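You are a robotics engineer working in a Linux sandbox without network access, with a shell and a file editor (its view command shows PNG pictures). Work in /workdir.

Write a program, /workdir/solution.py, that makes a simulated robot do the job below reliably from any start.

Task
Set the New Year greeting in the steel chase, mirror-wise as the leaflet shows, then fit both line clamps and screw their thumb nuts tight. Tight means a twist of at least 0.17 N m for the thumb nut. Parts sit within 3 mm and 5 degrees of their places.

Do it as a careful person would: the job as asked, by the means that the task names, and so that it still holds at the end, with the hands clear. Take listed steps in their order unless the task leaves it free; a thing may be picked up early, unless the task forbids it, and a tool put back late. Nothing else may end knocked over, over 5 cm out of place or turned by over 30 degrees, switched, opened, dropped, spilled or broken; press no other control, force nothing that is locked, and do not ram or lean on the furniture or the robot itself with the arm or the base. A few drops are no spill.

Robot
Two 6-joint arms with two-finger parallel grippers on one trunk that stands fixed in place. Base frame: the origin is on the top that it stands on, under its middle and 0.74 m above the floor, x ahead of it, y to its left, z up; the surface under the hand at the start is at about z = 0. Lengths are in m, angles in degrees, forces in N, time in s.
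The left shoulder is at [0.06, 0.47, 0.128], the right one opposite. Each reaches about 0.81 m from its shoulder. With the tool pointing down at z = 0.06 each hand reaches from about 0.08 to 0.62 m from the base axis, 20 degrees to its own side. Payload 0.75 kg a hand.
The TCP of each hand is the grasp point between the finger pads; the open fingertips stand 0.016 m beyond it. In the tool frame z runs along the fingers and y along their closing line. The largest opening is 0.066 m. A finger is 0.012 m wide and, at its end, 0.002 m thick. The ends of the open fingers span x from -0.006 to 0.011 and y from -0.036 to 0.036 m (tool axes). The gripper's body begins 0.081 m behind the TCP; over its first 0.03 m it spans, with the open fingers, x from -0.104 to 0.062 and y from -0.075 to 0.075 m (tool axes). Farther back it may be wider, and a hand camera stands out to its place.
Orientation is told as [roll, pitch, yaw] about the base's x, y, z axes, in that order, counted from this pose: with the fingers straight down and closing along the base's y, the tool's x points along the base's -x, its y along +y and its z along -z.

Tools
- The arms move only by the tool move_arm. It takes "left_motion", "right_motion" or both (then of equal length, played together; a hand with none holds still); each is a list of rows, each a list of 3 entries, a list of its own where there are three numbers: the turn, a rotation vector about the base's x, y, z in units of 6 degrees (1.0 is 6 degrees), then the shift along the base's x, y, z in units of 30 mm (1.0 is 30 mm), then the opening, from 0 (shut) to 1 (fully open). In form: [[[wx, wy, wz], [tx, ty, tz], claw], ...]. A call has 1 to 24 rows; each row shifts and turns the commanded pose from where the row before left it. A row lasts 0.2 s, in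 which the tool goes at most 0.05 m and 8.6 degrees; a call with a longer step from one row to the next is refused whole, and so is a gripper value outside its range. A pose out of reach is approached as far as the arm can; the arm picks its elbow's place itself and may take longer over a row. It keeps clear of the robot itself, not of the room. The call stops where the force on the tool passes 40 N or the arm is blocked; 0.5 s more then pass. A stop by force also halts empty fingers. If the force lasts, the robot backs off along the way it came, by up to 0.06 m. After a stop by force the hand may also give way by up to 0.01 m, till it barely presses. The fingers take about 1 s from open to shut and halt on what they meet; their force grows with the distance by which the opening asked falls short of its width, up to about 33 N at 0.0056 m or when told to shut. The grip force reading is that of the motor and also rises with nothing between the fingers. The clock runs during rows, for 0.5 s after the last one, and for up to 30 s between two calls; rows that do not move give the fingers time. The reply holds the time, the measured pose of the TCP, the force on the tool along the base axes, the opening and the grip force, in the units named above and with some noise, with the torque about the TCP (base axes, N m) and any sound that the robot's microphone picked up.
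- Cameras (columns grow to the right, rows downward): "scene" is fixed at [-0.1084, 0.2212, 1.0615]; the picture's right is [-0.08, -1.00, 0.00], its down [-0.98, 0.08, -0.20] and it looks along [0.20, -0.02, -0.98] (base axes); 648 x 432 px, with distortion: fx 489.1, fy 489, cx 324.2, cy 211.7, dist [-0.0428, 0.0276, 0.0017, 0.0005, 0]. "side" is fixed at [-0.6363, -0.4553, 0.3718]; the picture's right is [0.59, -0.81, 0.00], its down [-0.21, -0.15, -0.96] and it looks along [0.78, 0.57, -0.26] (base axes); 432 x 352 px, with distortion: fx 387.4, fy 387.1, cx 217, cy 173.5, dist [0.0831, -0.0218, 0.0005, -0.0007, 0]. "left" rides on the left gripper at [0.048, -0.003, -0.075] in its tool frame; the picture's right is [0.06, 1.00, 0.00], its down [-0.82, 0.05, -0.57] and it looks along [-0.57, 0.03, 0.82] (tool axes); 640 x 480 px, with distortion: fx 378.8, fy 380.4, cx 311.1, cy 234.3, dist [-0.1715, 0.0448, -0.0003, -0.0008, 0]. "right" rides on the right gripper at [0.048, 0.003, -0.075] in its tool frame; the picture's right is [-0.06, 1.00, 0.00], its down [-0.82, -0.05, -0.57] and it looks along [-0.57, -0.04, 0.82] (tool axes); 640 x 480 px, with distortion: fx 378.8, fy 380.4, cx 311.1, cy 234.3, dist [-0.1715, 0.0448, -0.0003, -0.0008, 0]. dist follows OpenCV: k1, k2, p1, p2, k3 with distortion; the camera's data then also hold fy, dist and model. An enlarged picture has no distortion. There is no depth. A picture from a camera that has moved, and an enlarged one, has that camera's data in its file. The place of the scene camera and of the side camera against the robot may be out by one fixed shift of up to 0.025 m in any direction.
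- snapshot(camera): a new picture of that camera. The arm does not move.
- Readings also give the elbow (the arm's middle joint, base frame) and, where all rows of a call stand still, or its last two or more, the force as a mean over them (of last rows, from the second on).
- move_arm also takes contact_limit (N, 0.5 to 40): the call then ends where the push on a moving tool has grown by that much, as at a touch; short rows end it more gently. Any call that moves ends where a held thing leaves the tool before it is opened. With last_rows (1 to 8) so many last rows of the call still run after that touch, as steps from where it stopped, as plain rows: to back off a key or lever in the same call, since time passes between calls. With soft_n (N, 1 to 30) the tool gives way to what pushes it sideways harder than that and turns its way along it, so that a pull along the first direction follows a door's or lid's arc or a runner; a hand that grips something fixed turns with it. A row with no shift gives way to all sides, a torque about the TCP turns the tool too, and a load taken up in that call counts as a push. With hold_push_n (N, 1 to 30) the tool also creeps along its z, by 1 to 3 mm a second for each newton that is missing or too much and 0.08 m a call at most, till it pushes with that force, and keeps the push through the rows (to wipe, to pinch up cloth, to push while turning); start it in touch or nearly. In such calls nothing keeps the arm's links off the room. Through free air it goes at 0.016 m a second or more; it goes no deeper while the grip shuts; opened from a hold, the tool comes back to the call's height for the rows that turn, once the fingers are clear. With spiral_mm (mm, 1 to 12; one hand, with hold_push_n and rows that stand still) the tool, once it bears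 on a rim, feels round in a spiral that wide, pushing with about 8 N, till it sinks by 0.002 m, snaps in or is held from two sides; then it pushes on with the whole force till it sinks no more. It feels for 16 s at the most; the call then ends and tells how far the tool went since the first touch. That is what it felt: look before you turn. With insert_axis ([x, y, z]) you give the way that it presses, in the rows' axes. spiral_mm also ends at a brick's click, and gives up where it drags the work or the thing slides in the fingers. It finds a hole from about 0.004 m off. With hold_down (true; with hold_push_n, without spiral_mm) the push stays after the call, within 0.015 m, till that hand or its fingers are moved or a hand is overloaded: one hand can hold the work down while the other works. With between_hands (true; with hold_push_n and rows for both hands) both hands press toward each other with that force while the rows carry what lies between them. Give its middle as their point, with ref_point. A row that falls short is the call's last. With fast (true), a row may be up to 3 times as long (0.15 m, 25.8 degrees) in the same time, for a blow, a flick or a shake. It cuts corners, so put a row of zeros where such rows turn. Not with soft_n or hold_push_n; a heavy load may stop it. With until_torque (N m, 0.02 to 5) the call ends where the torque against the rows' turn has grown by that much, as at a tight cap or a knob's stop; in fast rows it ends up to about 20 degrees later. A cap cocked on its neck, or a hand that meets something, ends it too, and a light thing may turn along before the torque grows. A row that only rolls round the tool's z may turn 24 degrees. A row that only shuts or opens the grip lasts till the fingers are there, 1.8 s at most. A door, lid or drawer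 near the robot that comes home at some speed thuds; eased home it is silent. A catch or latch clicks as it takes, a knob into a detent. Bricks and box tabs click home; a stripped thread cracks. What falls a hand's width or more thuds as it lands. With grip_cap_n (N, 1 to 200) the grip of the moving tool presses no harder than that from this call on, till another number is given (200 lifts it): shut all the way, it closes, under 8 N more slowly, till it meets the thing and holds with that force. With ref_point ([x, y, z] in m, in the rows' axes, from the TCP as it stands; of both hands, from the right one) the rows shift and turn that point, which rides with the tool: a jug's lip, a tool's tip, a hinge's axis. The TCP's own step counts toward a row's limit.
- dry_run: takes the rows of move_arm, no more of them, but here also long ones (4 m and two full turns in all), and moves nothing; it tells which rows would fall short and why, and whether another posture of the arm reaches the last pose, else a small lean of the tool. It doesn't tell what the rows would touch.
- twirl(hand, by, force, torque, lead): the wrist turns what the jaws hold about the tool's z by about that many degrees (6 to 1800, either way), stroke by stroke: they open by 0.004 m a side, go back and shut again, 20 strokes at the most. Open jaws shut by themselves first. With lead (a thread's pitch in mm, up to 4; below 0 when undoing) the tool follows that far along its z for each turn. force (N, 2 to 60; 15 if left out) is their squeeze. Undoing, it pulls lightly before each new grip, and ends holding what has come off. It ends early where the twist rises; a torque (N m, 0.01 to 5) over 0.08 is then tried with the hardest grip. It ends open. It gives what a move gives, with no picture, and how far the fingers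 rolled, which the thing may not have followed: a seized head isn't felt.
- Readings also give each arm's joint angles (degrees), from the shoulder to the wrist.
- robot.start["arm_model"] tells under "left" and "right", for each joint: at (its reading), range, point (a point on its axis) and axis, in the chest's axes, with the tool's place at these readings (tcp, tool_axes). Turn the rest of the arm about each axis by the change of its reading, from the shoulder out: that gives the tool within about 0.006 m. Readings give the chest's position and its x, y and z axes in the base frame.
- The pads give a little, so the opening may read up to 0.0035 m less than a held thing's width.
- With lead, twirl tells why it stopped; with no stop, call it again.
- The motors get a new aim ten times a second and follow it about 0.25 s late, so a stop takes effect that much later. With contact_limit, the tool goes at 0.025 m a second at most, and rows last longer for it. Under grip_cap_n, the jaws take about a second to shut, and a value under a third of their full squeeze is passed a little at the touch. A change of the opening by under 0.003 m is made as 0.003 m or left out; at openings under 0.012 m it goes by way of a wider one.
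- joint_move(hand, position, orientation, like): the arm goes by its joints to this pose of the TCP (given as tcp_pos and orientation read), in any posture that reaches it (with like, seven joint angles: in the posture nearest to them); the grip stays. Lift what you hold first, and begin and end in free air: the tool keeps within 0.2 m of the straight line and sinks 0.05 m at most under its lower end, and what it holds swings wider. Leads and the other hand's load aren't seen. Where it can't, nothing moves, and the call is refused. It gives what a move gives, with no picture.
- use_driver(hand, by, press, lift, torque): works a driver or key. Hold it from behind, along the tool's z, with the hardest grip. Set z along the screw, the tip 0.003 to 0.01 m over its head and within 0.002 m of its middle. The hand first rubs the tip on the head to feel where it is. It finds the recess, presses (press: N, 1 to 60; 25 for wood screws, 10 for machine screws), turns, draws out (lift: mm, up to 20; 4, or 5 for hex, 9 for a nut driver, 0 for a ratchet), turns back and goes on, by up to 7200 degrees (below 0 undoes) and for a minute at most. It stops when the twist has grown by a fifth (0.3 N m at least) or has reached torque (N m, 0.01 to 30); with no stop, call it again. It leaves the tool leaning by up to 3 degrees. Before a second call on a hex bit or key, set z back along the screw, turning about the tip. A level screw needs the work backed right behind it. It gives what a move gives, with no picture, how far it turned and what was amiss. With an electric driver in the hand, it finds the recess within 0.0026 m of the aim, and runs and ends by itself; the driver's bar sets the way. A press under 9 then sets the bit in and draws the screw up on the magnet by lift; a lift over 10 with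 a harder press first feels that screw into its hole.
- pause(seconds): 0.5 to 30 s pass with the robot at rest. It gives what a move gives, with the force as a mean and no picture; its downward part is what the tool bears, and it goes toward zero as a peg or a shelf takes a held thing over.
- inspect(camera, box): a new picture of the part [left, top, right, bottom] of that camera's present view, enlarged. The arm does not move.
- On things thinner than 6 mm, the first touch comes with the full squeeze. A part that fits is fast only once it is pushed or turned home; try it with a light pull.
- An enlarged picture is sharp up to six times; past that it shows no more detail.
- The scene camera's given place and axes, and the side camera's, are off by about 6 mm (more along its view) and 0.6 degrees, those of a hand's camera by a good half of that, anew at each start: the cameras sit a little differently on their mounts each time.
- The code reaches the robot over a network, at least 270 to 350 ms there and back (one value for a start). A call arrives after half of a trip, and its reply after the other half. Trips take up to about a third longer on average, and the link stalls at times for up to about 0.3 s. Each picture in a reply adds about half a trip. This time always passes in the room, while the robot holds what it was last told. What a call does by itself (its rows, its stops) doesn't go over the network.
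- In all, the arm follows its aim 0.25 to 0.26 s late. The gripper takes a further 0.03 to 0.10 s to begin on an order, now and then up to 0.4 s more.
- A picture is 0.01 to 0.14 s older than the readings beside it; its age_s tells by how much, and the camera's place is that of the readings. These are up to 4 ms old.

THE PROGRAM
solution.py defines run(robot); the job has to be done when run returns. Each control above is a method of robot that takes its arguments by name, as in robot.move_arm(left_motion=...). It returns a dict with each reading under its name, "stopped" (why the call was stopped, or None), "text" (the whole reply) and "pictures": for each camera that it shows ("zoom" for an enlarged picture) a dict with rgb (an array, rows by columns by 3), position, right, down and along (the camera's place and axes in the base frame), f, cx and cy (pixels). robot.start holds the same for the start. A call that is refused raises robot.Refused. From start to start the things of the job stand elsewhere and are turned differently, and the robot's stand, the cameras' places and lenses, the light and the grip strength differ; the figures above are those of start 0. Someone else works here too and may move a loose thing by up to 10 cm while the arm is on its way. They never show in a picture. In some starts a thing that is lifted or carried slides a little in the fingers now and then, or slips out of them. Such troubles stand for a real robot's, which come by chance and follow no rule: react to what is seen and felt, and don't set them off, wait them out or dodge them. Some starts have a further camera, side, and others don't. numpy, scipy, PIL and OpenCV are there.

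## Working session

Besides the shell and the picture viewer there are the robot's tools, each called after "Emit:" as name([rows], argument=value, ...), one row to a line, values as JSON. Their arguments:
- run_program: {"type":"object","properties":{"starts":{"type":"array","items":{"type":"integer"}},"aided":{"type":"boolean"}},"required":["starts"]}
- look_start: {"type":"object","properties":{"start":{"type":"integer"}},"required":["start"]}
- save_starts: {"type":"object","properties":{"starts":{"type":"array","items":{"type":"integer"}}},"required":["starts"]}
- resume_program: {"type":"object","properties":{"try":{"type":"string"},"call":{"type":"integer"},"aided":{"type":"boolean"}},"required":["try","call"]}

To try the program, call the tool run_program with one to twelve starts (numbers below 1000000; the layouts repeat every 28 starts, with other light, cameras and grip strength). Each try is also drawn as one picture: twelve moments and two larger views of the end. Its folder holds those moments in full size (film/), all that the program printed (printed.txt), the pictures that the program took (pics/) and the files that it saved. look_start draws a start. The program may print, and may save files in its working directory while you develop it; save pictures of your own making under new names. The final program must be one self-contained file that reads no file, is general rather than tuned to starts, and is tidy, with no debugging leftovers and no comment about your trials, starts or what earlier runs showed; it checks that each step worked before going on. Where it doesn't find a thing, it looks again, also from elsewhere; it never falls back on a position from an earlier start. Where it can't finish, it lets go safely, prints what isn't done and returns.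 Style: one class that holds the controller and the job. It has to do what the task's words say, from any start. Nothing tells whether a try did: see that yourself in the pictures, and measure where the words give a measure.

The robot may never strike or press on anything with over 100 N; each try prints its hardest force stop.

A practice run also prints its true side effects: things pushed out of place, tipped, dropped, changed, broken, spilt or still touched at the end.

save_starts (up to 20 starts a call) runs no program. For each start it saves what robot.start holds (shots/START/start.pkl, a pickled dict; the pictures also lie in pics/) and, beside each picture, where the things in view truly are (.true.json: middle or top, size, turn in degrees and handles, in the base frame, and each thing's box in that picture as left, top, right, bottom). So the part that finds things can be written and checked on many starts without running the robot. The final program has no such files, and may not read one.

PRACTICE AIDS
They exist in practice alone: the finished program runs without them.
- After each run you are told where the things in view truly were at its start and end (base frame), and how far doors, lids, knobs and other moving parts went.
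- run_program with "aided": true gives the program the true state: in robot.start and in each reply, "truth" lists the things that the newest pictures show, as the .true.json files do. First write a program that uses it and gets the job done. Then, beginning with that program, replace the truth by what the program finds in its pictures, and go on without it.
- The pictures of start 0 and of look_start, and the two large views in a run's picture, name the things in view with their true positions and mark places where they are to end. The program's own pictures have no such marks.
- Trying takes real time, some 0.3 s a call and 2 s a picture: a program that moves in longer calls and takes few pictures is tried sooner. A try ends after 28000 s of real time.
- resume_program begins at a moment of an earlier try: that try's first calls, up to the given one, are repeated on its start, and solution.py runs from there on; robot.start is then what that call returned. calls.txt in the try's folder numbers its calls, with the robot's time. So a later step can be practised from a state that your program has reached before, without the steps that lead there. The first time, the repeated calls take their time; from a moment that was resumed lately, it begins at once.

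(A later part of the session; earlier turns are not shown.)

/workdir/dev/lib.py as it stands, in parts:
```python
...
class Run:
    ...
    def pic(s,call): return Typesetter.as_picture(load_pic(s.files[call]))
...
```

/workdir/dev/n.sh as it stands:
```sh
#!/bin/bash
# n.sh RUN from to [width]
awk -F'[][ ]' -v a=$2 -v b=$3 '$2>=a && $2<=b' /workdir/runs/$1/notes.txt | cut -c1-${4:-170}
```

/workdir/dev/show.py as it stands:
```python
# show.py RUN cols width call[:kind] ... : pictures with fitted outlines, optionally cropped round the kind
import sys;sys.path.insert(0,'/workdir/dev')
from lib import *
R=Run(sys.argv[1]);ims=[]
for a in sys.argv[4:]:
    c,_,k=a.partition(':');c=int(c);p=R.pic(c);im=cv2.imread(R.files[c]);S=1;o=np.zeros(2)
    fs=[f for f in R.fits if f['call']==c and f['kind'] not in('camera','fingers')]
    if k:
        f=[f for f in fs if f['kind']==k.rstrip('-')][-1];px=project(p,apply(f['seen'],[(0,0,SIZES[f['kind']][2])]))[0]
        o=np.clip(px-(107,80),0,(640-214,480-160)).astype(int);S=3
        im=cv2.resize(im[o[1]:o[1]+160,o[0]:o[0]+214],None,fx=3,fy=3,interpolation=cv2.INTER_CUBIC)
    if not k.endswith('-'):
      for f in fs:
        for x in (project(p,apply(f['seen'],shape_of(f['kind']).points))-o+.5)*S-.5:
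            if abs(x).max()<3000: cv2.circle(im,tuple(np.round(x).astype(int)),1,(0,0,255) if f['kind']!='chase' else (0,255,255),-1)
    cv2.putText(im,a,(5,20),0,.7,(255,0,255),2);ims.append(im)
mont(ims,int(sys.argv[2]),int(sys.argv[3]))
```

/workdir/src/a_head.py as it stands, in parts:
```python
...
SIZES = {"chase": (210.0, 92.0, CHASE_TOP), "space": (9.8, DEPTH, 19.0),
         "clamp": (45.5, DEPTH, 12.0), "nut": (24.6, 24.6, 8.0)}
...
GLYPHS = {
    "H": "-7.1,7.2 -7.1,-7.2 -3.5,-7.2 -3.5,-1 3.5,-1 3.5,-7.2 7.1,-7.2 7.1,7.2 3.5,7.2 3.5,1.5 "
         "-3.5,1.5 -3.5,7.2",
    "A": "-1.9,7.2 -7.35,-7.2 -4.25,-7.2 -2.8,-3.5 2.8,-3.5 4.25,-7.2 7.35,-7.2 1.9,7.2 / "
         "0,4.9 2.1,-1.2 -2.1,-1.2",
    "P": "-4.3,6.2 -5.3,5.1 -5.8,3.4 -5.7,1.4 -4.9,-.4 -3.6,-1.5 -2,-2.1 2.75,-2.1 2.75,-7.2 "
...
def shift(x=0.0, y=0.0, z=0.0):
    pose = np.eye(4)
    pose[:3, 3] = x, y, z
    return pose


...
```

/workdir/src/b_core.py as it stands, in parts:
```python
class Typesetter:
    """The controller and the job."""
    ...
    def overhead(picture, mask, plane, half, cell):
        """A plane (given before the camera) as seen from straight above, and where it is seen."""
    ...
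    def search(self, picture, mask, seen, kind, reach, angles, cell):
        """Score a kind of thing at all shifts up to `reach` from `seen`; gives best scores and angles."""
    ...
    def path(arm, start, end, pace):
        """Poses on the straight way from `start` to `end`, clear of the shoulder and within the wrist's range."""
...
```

Emit:
run_program(starts=[16,17,18,19,22,23,24,27,40,56], aided=true)

```text
start 16: the program ran to its end; ended at 1181 s after 875 calls; force stops 0; side effects: none; picture: runs/033_start16/film.png
truly, at the start (base frame, m): steel type chase middle [0.255, 0.012, 0.015], turned -93.0 degrees; blank spacer middle [0.263, -0.174, 0.017], turned -84.0 degrees; letter h type middle [0.367, 0.337, 0.019], turned -109.0 degrees; letter a type middle [0.256, 0.321, 0.019], turned -109.0 degrees; letter p type middle [0.214, -0.179, 0.019], turned -84.0 degrees; letter p type middle [0.226, 0.387, 0.019], turned -109.0 degrees; letter y type middle [0.286, 0.256, 0.019], turned -109.0 degrees; blank spacer middle [0.191, 0.289, 0.017], turned -109.0 degrees; line clamp middle [0.343, 0.267, 0.013], turned -109.0 degrees; star type middle [0.219, -0.231, 0.019], turned -84.0 degrees; figure two type middle [0.268, -0.226, 0.019], turned -84.0 degrees; figure nought type middle [0.174, -0.287, 0.019], turned -84.0 degrees; figure two type middle [0.209, 0.338, 0.019], turned -109.0 degrees; figure seven type middle [0.164, -0.184, 0.019], turned -84.0 degrees; star type middle [0.273, 0.37, 0.019], turned -109.0 degrees; line clamp middle [0.316, -0.197, 0.013], turned -84.0 degrees
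truly, at the end (base frame, m): steel type chase middle [0.255, 0.012, 0.015], turned -93.0 degrees; blank spacer middle [0.273, -0.035, 0.018], turned -93.0 degrees; letter h type middle [0.274, -0.022, 0.02], turned -93.0 degrees; letter a type middle [0.275, -0.004, 0.02], turned -93.0 degrees; letter p type middle [0.276, 0.026, 0.02], turned -93.0 degrees; letter p type middle [0.276, 0.012, 0.02], turned -93.0 degrees; letter y type middle [0.277, 0.042, 0.02], turned -93.0 degrees; blank spacer middle [0.278, 0.055, 0.018], turned -93.0 degrees; line clamp middle [0.28, 0.084, 0.014], turned 87.0 degrees; star type middle [0.232, -0.025, 0.02], turned -93.0 degrees; figure two type middle [0.233, -0.006, 0.02], turned -93.0 degrees; figure nought type middle [0.234, 0.008, 0.02], turned -93.0 degrees; figure two type middle [0.235, 0.022, 0.02], turned -93.0 degrees; figure seven type middle [0.235, 0.035, 0.02], turned -93.0 degrees; star type middle [0.236, 0.053, 0.02], turned -93.0 degrees; line clamp middle [0.23, -0.06, 0.014], turned -93.0 degrees
The greeting is set, both clamps are fitted and both nuts are tight.
worst [1.3 0.  0. ]
cpu 78 setbacks ['312:the 2 slipped out']

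start 17: the program ran to its end; ended at 988 s after 744 calls; force stops 0; side effects: none; picture: runs/033_start17/film.png
truly, at the start (base frame, m): steel type chase middle [0.209, 0.027, 0.015], turned -80.0 degrees; blank spacer middle [0.255, -0.205, 0.017], turned -107.0 degrees; letter h type middle [0.319, 0.352, 0.019], turned -78.0 degrees; letter a type middle [0.233, 0.28, 0.019], turned -78.0 degrees; letter p type middle [0.207, -0.191, 0.019], turned -107.0 degrees; letter p type middle [0.173, 0.321, 0.019], turned -78.0 degrees; letter y type middle [0.292, 0.24, 0.019], turned -78.0 degrees; blank spacer middle [0.195, 0.219, 0.017], turned -78.0 degrees; line clamp middle [0.335, 0.279, 0.013], turned -78.0 degrees; star type middle [0.192, -0.241, 0.019], turned -107.0 degrees; figure two type middle [0.24, -0.255, 0.019], turned -107.0 degrees; figure nought type middle [0.129, -0.276, 0.019], turned -107.0 degrees; figure two type middle [0.184, 0.27, 0.019], turned -78.0 degrees; figure seven type middle [0.159, -0.176, 0.019], turned -107.0 degrees; star type middle [0.222, 0.331, 0.019], turned -78.0 degrees; line clamp middle [0.295, -0.246, 0.013], turned -107.0 degrees
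truly, at the end (base frame, m): steel type chase middle [0.208, 0.027, 0.015], turned -80.0 degrees; blank spacer middle [0.237, -0.015, 0.018], turned -80.0 degrees; letter h type middle [0.234, -0.002, 0.02], turned -80.0 degrees; letter a type middle [0.231, 0.015, 0.02], turned -80.0 degrees; letter p type middle [0.227, 0.045, 0.02], turned -81.0 degrees; letter p type middle [0.229, 0.031, 0.02], turned -80.0 degrees; letter y type middle [0.224, 0.06, 0.02], turned -81.0 degrees; blank spacer middle [0.222, 0.074, 0.018], turned -80.0 degrees; line clamp middle [0.217, 0.103, 0.014], turned 100.0 degrees; star type middle [0.194, -0.014, 0.02], turned -80.0 degrees; figure two type middle [0.191, 0.004, 0.02], turned -80.0 degrees; figure nought type middle [0.189, 0.018, 0.02], turned -80.0 degrees; figure two type middle [0.186, 0.032, 0.02], turned -80.0 degrees; figure seven type middle [0.184, 0.045, 0.02], turned -80.0 degrees; star type middle [0.181, 0.062, 0.02], turned -80.0 degrees; line clamp middle [0.2, -0.049, 0.014], turned -81.0 degrees
The greeting is set, both clamps are fitted and both nuts are tight.
worst [1.6 1.  0. ]
cpu 63 setbacks []

start 18: the program ran to its end; ended at 352 s after 248 calls; force stops 0; side effects: none; picture: runs/033_start18/film.png
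truly, at the start (base frame, m): steel type chase middle [0.219, -0.007, 0.015], turned -56.0 degrees; blank spacer middle [0.232, -0.177, 0.017], turned -89.0 degrees; letter h type middle [0.239, 0.295, 0.019], turned -90.0 degrees; letter a type middle [0.139, 0.244, 0.019], turned -90.0 degrees; letter p type middle [0.182, -0.178, 0.019], turned -89.0 degrees; letter p type middle [0.089, 0.296, 0.019], turned -90.0 degrees; letter y type middle [0.189, 0.191, 0.019], turned -90.0 degrees; blank spacer middle [0.089, 0.192, 0.017], turned -90.0 degrees; line clamp middle [0.239, 0.22, 0.013], turned -90.0 degrees; star type middle [0.183, -0.23, 0.019], turned -89.0 degrees; figure two type middle [0.233, -0.229, 0.019], turned -89.0 degrees; figure nought type middle [0.134, -0.282, 0.019], turned -89.0 degrees; figure two type middle [0.089, 0.244, 0.019], turned -90.0 degrees; figure seven type middle [0.132, -0.178, 0.019], turned -89.0 degrees; star type middle [0.139, 0.296, 0.019], turned -90.0 degrees; line clamp middle [0.283, -0.204, 0.013], turned -89.0 degrees
truly, at the end (base frame, m): steel type chase middle [0.218, -0.008, 0.015], turned -56.0 degrees; blank spacer middle [0.227, -0.185, 0.017], turned -120.0 degrees; letter h type middle [0.239, 0.295, 0.019], turned -90.0 degrees; letter a type middle [0.139, 0.244, 0.019], turned -90.0 degrees; letter p type middle [0.182, -0.178, 0.019], turned -90.0 degrees; letter p type middle [0.089, 0.296, 0.019], turned -90.0 degrees; letter y type middle [0.189, 0.191, 0.019], turned -90.0 degrees; blank spacer middle [0.089, 0.192, 0.017], turned -90.0 degrees; line clamp middle [0.239, 0.22, 0.013], turned -90.0 degrees; star type middle [0.182, -0.23, 0.019], turned -90.0 degrees; figure two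 type middle [0.232, -0.23, 0.019], turned -91.0 degrees; figure nought type middle [0.132, -0.282, 0.019], turned -90.0 degrees; figure two type middle [0.089, 0.244, 0.019], turned -90.0 degrees; figure seven type middle [0.132, -0.178, 0.019], turned -90.0 degrees; star type middle [0.139, 0.296, 0.019], turned -90.0 degrees; line clamp middle [0.282, -0.206, 0.013], turned -90.0 degrees
~~~~~^^^^^^^^^^^^^^^^
  File "solution.py", line 1627, in persist
    return action()
  File "solution.py", line 1771, in carry_out
    if len(SETBACKS)>LIMIT: raise RuntimeError('too many setbacks')
                            ^^^^^^^^^^^^^^^^^^^^^^^^^^^^^^^^^^^^^^^
RuntimeError: too many setbacks

worst [318.4 146.    0. ]
cpu 77 setbacks ['100:the space is not where it was', '120:the space has shifted in the fingers', '126:the space has shifted in the fingers', '132:the space has shifted in the fingers', '140:the space needs a new grip', '144:the space is not where it was', '175:the space is not where it was', '227:the space has shifted in the fingers', '233:the space has shifted in the fingers', '239:the space has shifted in the fingers', '247:the space needs a new grip']

start 19: the program ran to its end; ended at 1016 s after 793 calls; force stops 0; side effects: none; picture: runs/033_start19/film.png
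truly, at the start (base frame, m): steel type chase middle [0.204, 0.023, 0.015], turned -65.0 degrees; blank spacer middle [0.233, -0.197, 0.017], turned -94.0 degrees; letter h type middle [0.317, 0.305, 0.019], turned -106.0 degrees; letter a type middle [0.207, 0.282, 0.019], turned -106.0 degrees; letter p type middle [0.183, -0.194, 0.019], turned -94.0 degrees; letter p type middle [0.173, 0.345, 0.019], turned -106.0 degrees; letter y type middle [0.241, 0.218, 0.019], turned -106.0 degrees; blank spacer middle [0.145, 0.245, 0.017], turned -106.0 degrees; line clamp middle [0.297, 0.233, 0.013], turned -106.0 degrees; star type middle [0.179, -0.246, 0.019], turned -94.0 degrees; figure two type middle [0.229, -0.249, 0.019], turned -94.0 degrees; figure nought type middle [0.125, -0.294, 0.019], turned -94.0 degrees; figure two type middle [0.159, 0.295, 0.019], turned -106.0 degrees; figure seven type middle [0.133, -0.19, 0.019], turned -94.0 degrees; star type middle [0.221, 0.332, 0.019], turned -106.0 degrees; line clamp middle [0.281, -0.229, 0.013], turned -94.0 degrees
truly, at the end (base frame, m): steel type chase middle [0.204, 0.023, 0.015], turned -65.0 degrees; blank spacer middle [0.204, 0.072, 0.018], turned -66.0 degrees; letter h type middle [0.237, 0.002, 0.02], turned -65.0 degrees; letter a type middle [0.23, 0.018, 0.02], turned -65.0 degrees; letter p type middle [0.217, 0.045, 0.02], turned -65.0 degrees; letter p type middle [0.223, 0.032, 0.02], turned -65.0 degrees; letter y type middle [0.21, 0.059, 0.02], turned -66.0 degrees; blank spacer middle [0.243, -0.01, 0.018], turned -65.0 degrees; line clamp middle [0.192, 0.098, 0.014], turned 115.0 degrees; star type middle [0.201, -0.02, 0.02], turned -65.0 degrees; figure two type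 middle [0.182, 0.021, 0.02], turned -65.0 degrees; figure nought type middle [0.188, 0.009, 0.02], turned -65.0 degrees; figure two type middle [0.193, -0.004, 0.02], turned -65.0 degrees; figure seven type middle [0.176, 0.034, 0.02], turned -65.0 degrees; star type middle [0.169, 0.05, 0.02], turned -65.0 degrees; line clamp middle [0.216, -0.052, 0.014], turned -65.0 degrees
The greeting is set, both clamps are fitted and both nuts are tight.
worst [1.4 1.  0. ]
cpu 80 setbacks ['132:the A slipped out', '313:the 2 is not where it was', '351:the 0 slipped out']

start 22: the program ran to its end; ended at 1126 s after 831 calls; force stops 0; side effects: none; picture: runs/033_start22/film.png
truly, at the start (base frame, m): steel type chase middle [0.222, 0.021, 0.015], turned -74.0 degrees; blank spacer middle [0.189, -0.186, 0.017], turned -74.0 degrees; letter h type middle [0.257, 0.36, 0.019], turned -78.0 degrees; letter a type middle [0.17, 0.288, 0.019], turned -78.0 degrees; letter p type middle [0.141, -0.2, 0.019], turned -74.0 degrees; letter p type middle [0.11, 0.328, 0.019], turned -78.0 degrees; letter y type middle [0.23, 0.248, 0.019], turned -78.0 degrees; blank spacer middle [0.133, 0.227, 0.017], turned -78.0 degrees; line clamp middle [0.273, 0.287, 0.013], turned -78.0 degrees; star type middle [0.155, -0.25, 0.019], turned -74.0 degrees; figure two type middle [0.203, -0.236, 0.019], turned -74.0 degrees; figure nought type middle [0.122, -0.314, 0.019], turned -74.0 degrees; figure two type middle [0.121, 0.278, 0.019], turned -78.0 degrees; figure seven type middle [0.093, -0.214, 0.019], turned -74.0 degrees; star type middle [0.159, 0.339, 0.019], turned -78.0 degrees; line clamp middle [0.244, -0.199, 0.013], turned -74.0 degrees
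truly, at the end (base frame, m): steel type chase middle [0.222, 0.021, 0.015], turned -74.0 degrees; blank spacer middle [0.255, -0.018, 0.018], turned -74.0 degrees; letter h type middle [0.251, -0.005, 0.02], turned -74.0 degrees; letter a type middle [0.246, 0.012, 0.02], turned -74.0 degrees; letter p type middle [0.242, 0.027, 0.02], turned -74.0 degrees; letter p type middle [0.238, 0.041, 0.02], turned -74.0 degrees; letter y type middle [0.234, 0.056, 0.02], turned -74.0 degrees; blank spacer middle [0.231, 0.069, 0.018], turned -74.0 degrees; line clamp middle [0.222, 0.098, 0.014], turned 106.0 degrees; star type middle [0.212, -0.021, 0.02], turned -74.0 degrees; figure two type middle [0.2, 0.023, 0.02], turned -74.0 degrees; figure nought type middle [0.204, 0.01, 0.02], turned -74.0 degrees; figure two type middle [0.207, -0.004, 0.02], turned -74.0 degrees; figure seven type middle [0.196, 0.036, 0.02], turned -74.0 degrees; star type middle [0.191, 0.053, 0.02], turned -74.0 degrees; line clamp middle [0.222, -0.055, 0.014], turned -74.0 degrees
The greeting is set, both clamps are fitted and both nuts are tight.
worst [1.3 0.  0. ]
cpu 74 setbacks ['284:the 7 slipped out']

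start 23: the program ran to its end; ended at 1035 s after 755 calls; force stops 0; side effects: none; picture: runs/033_start23/film.png
truly, at the start (base frame, m): steel type chase middle [0.167, 0.0, 0.015], turned -95.0 degrees; blank spacer middle [0.168, -0.203, 0.017], turned -108.0 degrees; letter h type middle [0.202, 0.308, 0.019], turned -90.0 degrees; letter a type middle [0.102, 0.256, 0.019], turned -90.0 degrees; letter p type middle [0.12, -0.188, 0.019], turned -108.0 degrees; letter p type middle [0.052, 0.308, 0.019], turned -90.0 degrees; letter y type middle [0.152, 0.204, 0.019], turned -90.0 degrees; blank spacer middle [0.052, 0.204, 0.017], turned -90.0 degrees; line clamp middle [0.202, 0.233, 0.013], turned -90.0 degrees; star type middle [0.104, -0.237, 0.019], turned -108.0 degrees; figure two type middle [0.152, -0.252, 0.019], turned -108.0 degrees; figure nought type middle [0.041, -0.271, 0.019], turned -108.0 degrees; figure two type middle [0.052, 0.256, 0.019], turned -90.0 degrees; figure seven type middle [0.073, -0.172, 0.019], turned -108.0 degrees; star type middle [0.102, 0.308, 0.019], turned -90.0 degrees; line clamp middle [0.207, -0.245, 0.013], turned -108.0 degrees
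truly, at the end (base frame, m): steel type chase middle [0.167, 0.001, 0.015], turned -95.0 degrees; blank spacer middle [0.183, -0.047, 0.018], turned -95.0 degrees; letter h type middle [0.184, -0.034, 0.02], turned -95.0 degrees; letter a type middle [0.186, -0.016, 0.02], turned -95.0 degrees; letter p type middle [0.188, -0.001, 0.02], turned -95.0 degrees; letter p type middle [0.189, 0.014, 0.02], turned -95.0 degrees; letter y type middle [0.191, 0.029, 0.02], turned -95.0 degrees; blank spacer middle [0.192, 0.042, 0.018], turned -95.0 degrees; line clamp middle [0.194, 0.073, 0.014], turned 85.0 degrees; star type middle [0.149, 0.042, 0.02], turned -95.0 degrees; figure two type middle [0.147, 0.011, 0.02], turned -95.0 degrees; figure nought type middle [0.145, -0.003, 0.02], turned -95.0 degrees; figure two type middle [0.144, -0.016, 0.02], turned -95.0 degrees; figure seven type middle [0.148, 0.024, 0.02], turned -95.0 degrees; star type middle [0.142, -0.035, 0.02], turned -95.0 degrees; line clamp middle [0.139, -0.071, 0.014], turned -96.0 degrees
The greeting is set, both clamps are fitted and both nuts are tight.
worst [1.6 1.  0. ]
cpu 68 setbacks []

start 24: the program ran to its end; ended at 1042 s after 757 calls; force stops 0; side effects: none; picture: runs/033_start24/film.png
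truly, at the start (base frame, m): steel type chase middle [0.208, -0.033, 0.015], turned -82.0 degrees; blank spacer middle [0.152, -0.216, 0.017], turned -87.0 degrees; letter h type middle [0.212, 0.332, 0.019], turned -68.0 degrees; letter a type middle [0.138, 0.247, 0.019], turned -68.0 degrees; letter p type middle [0.102, -0.218, 0.019], turned -87.0 degrees; letter p type middle [0.073, 0.277, 0.019], turned -68.0 degrees; letter y type middle [0.204, 0.217, 0.019], turned -68.0 degrees; blank spacer middle [0.111, 0.18, 0.017], turned -68.0 degrees; line clamp middle [0.24, 0.262, 0.013], turned -68.0 degrees; star type middle [0.104, -0.27, 0.019], turned -87.0 degrees; figure two type middle [0.154, -0.268, 0.019], turned -87.0 degrees; figure nought type middle [0.057, -0.325, 0.019], turned -87.0 degrees; figure two type middle [0.092, 0.228, 0.019], turned -68.0 degrees; figure seven type middle [0.052, -0.221, 0.019], turned -87.0 degrees; star type middle [0.119, 0.295, 0.019], turned -68.0 degrees; line clamp middle [0.203, -0.241, 0.013], turned -87.0 degrees
truly, at the end (base frame, m): steel type chase middle [0.208, -0.033, 0.015], turned -82.0 degrees; blank spacer middle [0.235, -0.076, 0.018], turned -82.0 degrees; letter h type middle [0.233, -0.062, 0.02], turned -82.0 degrees; letter a type middle [0.231, -0.045, 0.02], turned -82.0 degrees; letter p type middle [0.228, -0.029, 0.02], turned -82.0 degrees; letter p type middle [0.226, -0.015, 0.02], turned -82.0 degrees; letter y type middle [0.224, 0.0, 0.02], turned -82.0 degrees; blank spacer middle [0.222, 0.013, 0.018], turned -82.0 degrees; line clamp middle [0.218, 0.042, 0.014], turned 98.0 degrees; star type middle [0.181, 0.003, 0.02], turned -82.0 degrees; figure two type middle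 [0.186, -0.028, 0.02], turned -82.0 degrees; figure nought type middle [0.187, -0.041, 0.02], turned -82.0 degrees; figure two type middle [0.19, -0.055, 0.02], turned -82.0 degrees; figure seven type middle [0.184, -0.015, 0.02], turned -82.0 degrees; star type middle [0.192, -0.074, 0.02], turned -82.0 degrees; line clamp middle [0.197, -0.109, 0.014], turned -82.0 degrees
The greeting is set, both clamps are fitted and both nuts are tight.
worst [1.5 0.  0. ]
cpu 67 setbacks ['150:the P slipped out', '320:the 0 is not where it was']

start 27: the program ran to its end; ended at 1011 s after 757 calls; force stops 0; side effects: none; picture: runs/033_start27/film.png
truly, at the start (base frame, m): steel type chase middle [0.215, -0.01, 0.015], turned -122.0 degrees; blank spacer middle [0.201, -0.195, 0.017], turned -82.0 degrees; letter h type middle [0.288, 0.26, 0.019], turned -108.0 degrees; letter a type middle [0.177, 0.242, 0.019], turned -108.0 degrees; letter p type middle [0.151, -0.202, 0.019], turned -82.0 degrees; letter p type middle [0.145, 0.307, 0.019], turned -108.0 degrees; letter y type middle [0.208, 0.177, 0.019], turned -108.0 degrees; blank spacer middle [0.113, 0.208, 0.017], turned -108.0 degrees; line clamp middle [0.265, 0.189, 0.013], turned -108.0 degrees; star type middle [0.158, -0.253, 0.019], turned -82.0 degrees; figure two type middle [0.208, -0.247, 0.019], turned -82.0 degrees; figure nought type middle [0.116, -0.312, 0.019], turned -82.0 degrees; figure two type middle [0.129, 0.257, 0.019], turned -108.0 degrees; figure seven type middle [0.102, -0.209, 0.019], turned -82.0 degrees; star type middle [0.193, 0.291, 0.019], turned -108.0 degrees; line clamp middle [0.254, -0.216, 0.013], turned -82.0 degrees
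truly, at the end (base frame, m): steel type chase middle [0.215, -0.01, 0.015], turned -122.0 degrees; blank spacer middle [0.208, -0.06, 0.018], turned -122.0 degrees; letter h type middle [0.216, -0.049, 0.02], turned -122.0 degrees; letter a type middle [0.225, -0.034, 0.02], turned -122.0 degrees; letter p type middle [0.233, -0.02, 0.02], turned -122.0 degrees; letter p type middle [0.241, -0.008, 0.02], turned -122.0 degrees; letter y type middle [0.249, 0.005, 0.02], turned -122.0 degrees; blank spacer middle [0.257, 0.017, 0.018], turned -122.0 degrees; line clamp middle [0.272, 0.042, 0.014], turned 58.0 degrees; star type middle [0.177, -0.03, 0.02], turned -122.0 degrees; figure two type middle [0.202, 0.009, 0.02], turned -122.0 degrees; figure nought type middle [0.194, -0.003, 0.02], turned -122.0 degrees; figure two type middle [0.187, -0.015, 0.02], turned -122.0 degrees; figure seven type middle [0.209, 0.02, 0.02], turned -122.0 degrees; star type middle [0.218, 0.035, 0.02], turned -122.0 degrees; line clamp middle [0.158, -0.061, 0.014], turned -122.0 degrees
The greeting is set, both clamps are fitted and both nuts are tight.
worst [1.5 0.  0. ]
cpu 65 setbacks []

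start 40: the program ran to its end; ended at 1025 s after 785 calls; force stops 0; side effects: none; picture: runs/033_start40/film.png
truly, at the start (base frame, m): steel type chase middle [0.179, 0.03, 0.015], turned -70.0 degrees; blank spacer middle [0.161, -0.166, 0.017], turned -63.0 degrees; letter h type middle [0.192, 0.346, 0.019], turned -75.0 degrees; letter a type middle [0.11, 0.269, 0.019], turned -75.0 degrees; letter p type middle [0.116, -0.188, 0.019], turned -63.0 degrees; letter p type middle [0.048, 0.306, 0.019], turned -75.0 degrees; letter y type middle [0.172, 0.232, 0.019], turned -75.0 degrees; blank spacer middle [0.075, 0.206, 0.017], turned -75.0 degrees; line clamp middle [0.212, 0.274, 0.013], turned -75.0 degrees; star type middle [0.139, -0.235, 0.019], turned -63.0 degrees; figure two type middle [0.184, -0.212, 0.019], turned -63.0 degrees; figure nought type middle [0.118, -0.303, 0.019], turned -63.0 degrees; figure two type middle [0.062, 0.256, 0.019], turned -75.0 degrees; figure seven type middle [0.071, -0.211, 0.019], turned -63.0 degrees; star type middle [0.096, 0.319, 0.019], turned -75.0 degrees; line clamp middle [0.218, -0.168, 0.013], turned -63.0 degrees
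truly, at the end (base frame, m): steel type chase middle [0.178, 0.032, 0.015], turned -71.0 degrees; blank spacer middle [0.183, 0.081, 0.018], turned -70.0 degrees; letter h type middle [0.209, 0.008, 0.02], turned -71.0 degrees; letter a type middle [0.203, 0.024, 0.02], turned -71.0 degrees; letter p type middle [0.193, 0.053, 0.02], turned -71.0 degrees; letter p type middle [0.198, 0.039, 0.02], turned -71.0 degrees; letter y type middle [0.188, 0.068, 0.02], turned -71.0 degrees; blank spacer middle [0.214, -0.005, 0.018], turned -71.0 degrees; line clamp middle [0.173, 0.109, 0.014], turned 109.0 degrees; star type middle [0.146, 0.062, 0.02], turned -71.0 degrees; figure two type middle [0.165, 0.007, 0.02], turned -71.0 degrees; figure nought type middle [0.16, 0.02, 0.02], turned -71.0 degrees; figure two type middle [0.156, 0.033, 0.02], turned -71.0 degrees; figure seven type middle [0.152, 0.045, 0.02], turned -71.0 degrees; star type middle [0.171, -0.011, 0.02], turned -71.0 degrees; line clamp middle [0.183, -0.045, 0.014], turned -71.0 degrees
The greeting is set, both clamps are fitted and both nuts are tight.
worst [1.4 1.  0. ]
cpu 70 setbacks ['252:the star slipped out', '459:the left arm does not get there']

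start 56: the program ran to its end; ended at 1033 s after 793 calls; force stops 0; side effects: none; picture: runs/033_start56/film.png
truly, at the start (base frame, m): steel type chase middle [0.193, 0.018, 0.015], turned -102.0 degrees; blank spacer middle [0.129, -0.194, 0.017], turned -100.0 degrees; letter h type middle [0.18, 0.332, 0.019], turned -84.0 degrees; letter a type middle [0.086, 0.27, 0.019], turned -84.0 degrees; letter p type middle [0.08, -0.186, 0.019], turned -100.0 degrees; letter p type middle [0.031, 0.317, 0.019], turned -84.0 degrees; letter y type middle [0.141, 0.223, 0.019], turned -84.0 degrees; blank spacer middle [0.042, 0.213, 0.017], turned -84.0 degrees; line clamp middle [0.188, 0.258, 0.013], turned -84.0 degrees; star type middle [0.071, -0.237, 0.019], turned -100.0 degrees; figure two type middle [0.12, -0.246, 0.019], turned -100.0 degrees; figure nought type middle [0.013, -0.28, 0.019], turned -100.0 degrees; figure two type middle [0.036, 0.265, 0.019], turned -84.0 degrees; figure seven type middle [0.031, -0.177, 0.019], turned -100.0 degrees; star type middle [0.081, 0.322, 0.019], turned -84.0 degrees; line clamp middle [0.174, -0.23, 0.013], turned -100.0 degrees
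truly, at the end (base frame, m): steel type chase middle [0.193, 0.018, 0.015], turned -101.0 degrees; blank spacer middle [0.204, -0.031, 0.018], turned -101.0 degrees; letter h type middle [0.207, -0.018, 0.02], turned -101.0 degrees; letter a type middle [0.211, -0.001, 0.02], turned -101.0 degrees; letter p type middle [0.213, 0.015, 0.02], turned -101.0 degrees; letter p type middle [0.216, 0.029, 0.02], turned -101.0 degrees; letter y type middle [0.219, 0.044, 0.02], turned -101.0 degrees; blank spacer middle [0.222, 0.058, 0.018], turned -101.0 degrees; line clamp middle [0.228, 0.087, 0.014], turned 79.0 degrees; star type middle [0.165, -0.015, 0.02], turned -101.0 degrees; figure two type middle [0.168, 0.003, 0.02], turned -101.0 degrees; figure nought type middle [0.171, 0.017, 0.02], turned -100.0 degrees; figure two type middle [0.173, 0.031, 0.02], turned -101.0 degrees; figure seven type middle [0.176, 0.044, 0.02], turned -101.0 degrees; star type middle [0.18, 0.062, 0.02], turned -101.0 degrees; line clamp middle [0.158, -0.049, 0.014], turned -102.0 degrees
The greeting is set, both clamps are fitted and both nuts are tight.
worst [1.6 1.  0. ]
cpu 64 setbacks ['416:the clamp slipped out', '450:the left arm does not get there']
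```

```bash
cd /workdir; dev/n.sh 033_start18 92 146 150 | grep -v "track chase" | head -42; python - <<'E'
import sys;sys.path.insert(0,'dev')
from lib import *
R=Run('033_start18');print([c for c in R.files if 92<c<146])
E
```

```text
[92 137s]    spot [ 258.7 -272. ] 90 nut:0.97@279,-281,7/0 clamp:0.97@279,-203,7/-90 R:0.84@178,-281,7/-91 star:0.75@178,-228,7/-90
[96 144s]    spot [ 160.8 -250. ] 90 0:0.89@128,-280,7/90 V:0.84@128,-228,7/-90 P:0.80@178,-175,7/-92 R:0.79@178,-280,7/-91 star:0.78@178,-227,7/-90 7
[96 144s] STEP 0 space
[97 144s]  plan right space cost 0.0 head 180 tilt 0 [ 228.3 -170.5]
[100 150s]    spot [ 228.3 -177.1] 16 
[100 150s]    spot [ 228.3 -177.1] 110 P:0.87@178,-177,7/-90 7:0.80@128,-177,7/-91
[100 150s] SETBACK the space is not where it was
[101 156s] STEP 0 space
[105 160s]    spot [ 227.6 -174.8] 90 2:0.85@228,-229,7/-91 P:0.85@178,-177,7/-90 star:0.81@178,-229,7/-90 space:0.62@228,-177,7/90
[106 160s]  plan right space cost 0.0 head 180 tilt 0 [ 228.4 -170.4]
[109 166s]    spot [ 228.4 -177. ] 16 space:0.25@228,-177,7/90
[109 166s]    track space  OK sh 0.93 vis 1.00 like 0.88 surp 0.5 [ 0.6 -0.1  1.6 -0.   0.  -0. ]
[111 168s]    track space  OK sh 0.75 vis 1.00 like 1.00 surp 1.6 [ 0.9  0.3  1.3 -0.   0.   0.2]
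[112 170s]   arrive [-0.9 -0.5 -0.5] calls 1
[113 170s]    track space  OK sh 0.69 vis 1.00 like 1.00 surp 1.8 [ 0.1 -0.2  1.1  0.  -0.1 -0.2]
[114 172s]   picked [ 0.3  0.  -0.7] op 16.9 N 21.9
[118 177s]    track space held FAIL sh 0.97 vis 0.44 like 0.43 surp 0.9 [ 1.2 -0.1  1.8 -0.1  0.7 -0.1]
[120 179s]    track space held FAIL sh 0.96 vis 0.44 like 0.43 surp 0.9 [ 1.2 -0.1  1.8 -0.   0.7 -0.1]
[120 179s] SETBACK the space has shifted in the fingers
[121 180s] STEP 0 space
[124 183s]    track space held FAIL sh 0.92 vis 0.44 like 0.37 surp 0.9 [ 1.2 -0.1  1.8 -0.1  0.8 -0.1]
[126 185s]    track space held FAIL sh 0.90 vis 0.44 like 0.37 surp 0.9 [ 1.2 -0.1  1.9 -0.   0.8 -0.1]
[126 185s] SETBACK the space has shifted in the fingers
[127 187s] STEP 0 space
[130 189s]    track space held FAIL sh 0.92 vis 0.44 like 0.42 surp 0.9 [ 1.1 -0.1  1.7 -0.1  0.8 -0.1]
[132 191s]    track space held FAIL sh 0.94 vis 0.44 like 0.42 surp 0.9 [ 1.2 -0.1  1.8 -0.   0.8 -0.1]
[132 191s] SETBACK the space has shifted in the fingers
[133 193s] STEP 0 space
[138 199s]   release [148.9 -86.9   7.4  -0.   -0.1 -34.6] err [ 0.5 -1.   1.4] F [0.5 1.6 9.3] op 16.9
[140 203s] SETBACK the space needs a new grip
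[140 203s] STEP 0 space
[141 203s]  plan right space cost 4.0 head 180 tilt 0 [ 228.5 -170.5]
[144 206s]    spot [ 228.4 -177.1] 16 
[144 206s]    spot [ 228.4 -177.1] 110 P:0.87@178,-177,7/-90 clamp:0.83@279,-205,7/-91 7:0.79@128,-177,7/-91
[144 206s] SETBACK the space is not where it was
[145 211s] STEP 0 space
[96, 100, 105, 109, 111, 113, 118, 120, 124, 126, 130, 132, 144]
```

```bash
cd /workdir; python dev/show.py 033_start18 4 420 100 109:space- 111:space- 118:space-; dev/n.sh 033_start18 170 226 150 | grep -v "track chase" | head -24
```

```text
[172 249s]    track space  FAIL sh 0.98 vis 1.00 like 0.10 surp 0.4 [-0.1 -0.2 -0.5  0.  -0.  -0. ]
[174 251s]    track space  FAIL sh 1.00 vis 1.00 like 0.00 surp 0.4 [-0.  -0.2  0.   0.1 -0.1  0.2]
[175 251s]    spot [258.7 -32.2] 16 
[175 251s]    spot [258.7 -32.2] 110 
[175 251s] SETBACK the space is not where it was
[175 251s] STEP 0 space
[179 260s]    spot [255.7 -33.7] 90 space:0.45@258,-33,8/125
[183 269s]    spot [258.3 -32.6] 30 space:0.38@258,-32,8/124
[188 274s]    spot [250.1 -27.3] 30 space:0.29@258,-32,8/124
[188 274s]  LUMP space [258.3 -32.6] [250.4 -26.8  16.   34.4] [19.5 10. ] true space [262. -33.  18.] tilt 0
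[189 274s]  plan right lump cost 1.5 head 90 tilt 0 [248.4 -23.9] -> [ 228.4 -177.1    7. ] J [ -0.  67. -57.] [-0. 51. -0.]
[194 283s]   arrive [ 0.1 -0.8  0.7] calls 1
[195 284s]   picked [-0.5  0.  -1.3] op 16.9 N 21.8
[200 292s]   release [146.4 -82.8  11.5   1.    0.   25.7] err [-1.9  2.8  5.5] F [ 0.   0.7 15.9] op 16.9
[206 301s]    spot [ 228.4 -177.1] 30 space:0.43@224,-185,7/61
[211 306s]    spot [ 258. -142.] 30 
[211 306s]  LUMP space [ 228.4 -177.1] none true space [ 227. -186.   17.] tilt 0
[212 306s]  plan right space cost 0.0 head 180 tilt 0 [ 226.8 -179.3]
[216 314s]    spot [ 223.6 -185.1] 16 space:0.27@223,-185,7/60
[216 314s]    track space  OK sh 0.94 vis 1.00 like 0.97 surp 0.3 [ 0.4 -0.   0.9 -0.   0.1  0. ]
[218 316s]    track space  OK sh 1.00 vis 1.00 like 1.00 surp 0.9 [ 0.3  0.1  1.  -0.   0.  -0.2]
[219 318s]   arrive [-0.6 -0.1  0.3] calls 1
[220 318s]    track space  OK sh 0.96 vis 1.00 like 1.00 surp 1.4 [ 1.4 -0.2  2.   0.  -0.  -0.1]
[221 320s]   picked [ 0.9  0.  -1.3] op 16.9 N 22.1
```

View /workdir/tmp/m.png

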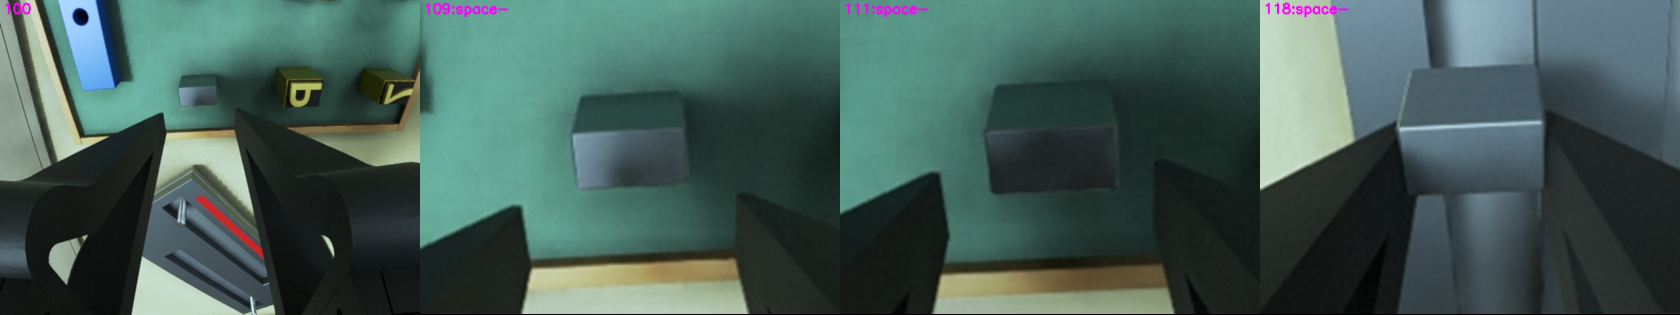

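```bash
cd /workdir; cat > dev/grey.py <<'E'
import sys;sys.path.insert(0,'/workdir/dev')
from lib import *
out=[]
for d in sorted(glob.glob('runs/02[4-9]_*')+glob.glob('runs/03*')):
    try: R=Run(d[5:])
    except Exception: continue
    for f in R.fits:
        if f['kind'] in('space','nut','clamp') and f['share']>.85 and f['surprise']<3 and f['call'] in R.files:
            k=f['kind'];p=R.pic(f['call']);w,dp,top=SIZES[k]
            mask=np.float32(cv2.imdecode(f['mask'],0))/255
            im,cl=Typesetter.overhead(p,mask,f['seen']@shift(z=top),24,.5);g=np.dstack(np.meshgrid(*[np.arange(-24,25)*.5]*2))
            ins=(np.abs(np.linalg.norm(g,axis=2)-7.5)<3 if k=='nut' else (np.abs(g)<(w/2-1,dp/2-1)).all(2))&(cl>.99)
            if ins.sum()>80:
                c=im[ins]+12;out.append((d[5:],f['call'],k,np.median(c[:,2]/c[:,0]),np.median(c[:,1]/c[:,0]),np.median(c[:,2]/c[:,1]),np.median(c[:,1])))
pickle.dump(out,open('tmp/grey.pkl','wb'))
for k in('space','nut','clamp'):
    A=np.array([o[3:] for o in out if o[2]==k]);print(k,len(A))
    for n,a in zip(('b/r','g/r','b/g','g'),A.T): print('  ',n,np.percentile(a,[0,1,5,50,95,99,100]))
S=sorted([o for o in out if o[2]=='space'],key=lambda o:-o[3])
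seen=set()
for o in S:
    if o[0] not in seen and len(seen)<8: seen.add(o[0]);print(o[:3],np.array(o[3:]))
E
python dev/grey.py
```

```text
space 468
   b/r [0.78 0.87 0.91 1.03 1.18 1.34 1.36]
   g/r [0.91 0.93 0.96 1.03 1.13 1.22 1.23]
   b/g [0.82 0.91 0.94 1.01 1.07 1.1  1.1 ]
   g [ 36.26  39.54  46.85  92.77 181.78 205.29 221.64]
nut 781
   b/r [0.83 0.83 0.86 0.99 1.08 1.1  1.12]
   g/r [0.89 0.92 0.94 1.   1.06 1.08 1.1 ]
   b/g [0.89 0.89 0.92 0.99 1.04 1.05 1.05]
   g [ 42.36  58.71  65.51 162.84 258.37 266.58 266.82]
clamp 305
   b/r [1.85 2.07 2.25 2.91 3.64 3.79 3.85]
   g/r [1.25 1.26 1.37 1.56 1.78 1.83 1.84]
   b/g [1.42 1.48 1.65 1.88 2.09 2.11 2.14]
   g [ 27.94  32.85  39.05  58.33 112.68 143.8  158.84]
('033_start18', 174, 'space') [  1.36   1.23   1.1  167.79]
('033_start24', 231, 'space') [  1.23   1.11   1.1  116.19]
('029_start25', 281, 'space') [  1.19   1.13   1.05 117.39]
('024_start31', 80, 'space') [  1.17   1.09   1.07 149.65]
('033_start17', 97, 'space') [  1.17   1.1    1.07 138.75]
('033_start19', 80, 'space') [  1.17   1.07   1.09 129.91]
('027_start31', 119, 'space') [  1.15   1.1    1.05 141.47]
('032_start13', 148, 'space') [  1.14   1.09   1.04 139.99]
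```

```bash
cd /workdir; python - <<'E'
import sys;sys.path.insert(0,'dev')
from lib import *
import re
from collections import defaultdict
M=defaultdict(list)
for d in sorted(glob.glob('runs/029_*')+glob.glob('runs/03*')):
    N=open(d+'/notes.txt').read().split('\n')
    for i,l in enumerate(N):
        m=re.search(r'spot \[(.*?)\] 16 (.*)',l)
        if m:
            f=re.findall(r'(\w+):([\d.]+)@',m[2])
            if f: M[f[0][0]].append(float(f[0][1]))
            else:
                nx=[x for x in N[i:i+4] if 'SETBACK' in x]
                print(d[5:],l[:50],'|',N[i+1][12:110],'|',nx[0][20:40] if nx else '')
for k,v in M.items(): print(k,len(v),np.percentile(v,[0,5,25,50]))
F=[];Cc=[]
for d in sorted(glob.glob('runs/029_*')+glob.glob('runs/03[23]*')):
    R=Run(d[5:]);acc=defaultdict(list);ch=defaultdict(list)
    for f in R.fits:
        if f['kind'] in GLYPHS and f['op']>25 and f['share']>.8 and len(acc[R.files[f['call']][-8:]])<6:
            p=R.pic(f['call']);im=p.image[::4,::4].reshape(-1,3);m=(im[:,1]>1.15*im[:,0]+1)&(im[:,1]>1.02*im[:,2])&(im[:,1]>30)
            if m.mean()>.15: acc[R.files[f['call']][-8:]].append([np.percentile(im[m,1]/im[m,0],10),np.percentile(im[m,1]/im[m,2],10)])
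    F+=[np.min(a,0) for a in acc.values() if a]
print('felt g/r, g/b (10th pct per picture, worst per camera)',np.percentile(F,[0,5,50,100],axis=0).T)
E
```

```text
029_start3 [194 264s]    spot [218.6 225.1] 16  |   spot [218.6 225.1] 110 6:0.80@169,226,7/-90 | he Y is not where it
029_start37 [117 169s]    spot [225.8 321.7] 16  |   spot [225.8 321.7] 110 6:0.87@227,269,7/-92 2:0.81@177,322,7/-90 | he A is not where it
030_start9 [757 1048s]    spot [96.7  9.3] 16  |    spot [96.7  9.3] 110 0:0.82@140,75,8/52 2:0.81@132,64,8/-123 star:0.72@119,42,16/-123 2:0.65@14 | the nut is not where
032_start13 [171 275s]    spot [290.5 -12.3] 16  |   spot [290.5 -12.3] 110  | he space is not wher
032_start14 [160 263s]    spot [311.2 298.1] 16  |   spot [311.2 298.1] 110 clamp:0.97@299,225,7/-98 nut:0.96@260,306,7/-0 H:0.84@302,269,7/88 clamp: | he H is not where it
032_start14 [670 1063s]    spot [297.8 223.9] 16  |    spot [297.8 223.9] 110  | the clamp is not whe
032_start2 [1085 1695s]    spot [ 56.6 221.1] 16  |     spot [ 56.6 221.1] 110  |  the 2 is not where 
032_start5 [304 451s]    spot [ 152.3 -177.6] 16  |   spot [ 152.3 -177.6] 110 7:0.78@104,-166,7/-105 | he P is not where it
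032_start7 [434 627s]    spot [140.9 308. ] 16  |   spot [140.9 308. ] 110 nut:0.97@189,321,7/-0 6:0.67@170,207,7/-72 | he star is not where
033_start18 [100 150s]    spot [ 228.3 -177.1] 16  |   spot [ 228.3 -177.1] 110 P:0.87@178,-177,7/-90 7:0.80@128,-177,7/-91 | he space is not wher
033_start18 [144 206s]    spot [ 228.4 -177.1] 16  |   spot [ 228.4 -177.1] 110 P:0.87@178,-177,7/-90 clamp:0.83@279,-205,7/-91 7:0.79@128,-177,7/-91 | he space is not wher
033_start18 [175 251s]    spot [258.7 -32.2] 16  |   spot [258.7 -32.2] 110  | he space is not wher
033_start19 [313 412s]    spot [ 236.4 -247.1] 16  |   spot [ 236.4 -247.1] 110 V:0.76@136,-240,7/-94 star:0.72@186,-244,7/-94 | he 2 is not where it
033_start24 [320 449s]    spot [  62.9 -327.4] 16  |   spot [  62.9 -327.4] 110 0:0.87@73,-299,7/95 R:0.84@113,-325,7/-87 V:0.82@60,-276,7/-87 | he 0 is not where it
space 71 [0.25 0.29 0.38 0.43]
H 27 [0.71 0.73 0.79 0.8 ]
A 29 [0.7  0.71 0.73 0.74]
P 55 [0.77 0.81 0.84 0.86]
Y 26 [0.75 0.77 0.79 0.8 ]
star 52 [0.59 0.63 0.69 0.7 ]
7 25 [0.78 0.79 0.81 0.82]
2 48 [0.69 0.73 0.76 0.78]
0 24 [0.72 0.8  0.84 0.86]
clamp 53 [0.9  0.91 0.93 0.96]
nut 55 [0.85 0.87 0.9  0.96]
felt g/r, g/b (10th pct per picture, worst per camera) [[1.23 1.26 1.32 1.41]
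 [1.07 1.11 1.17 1.27]]
```

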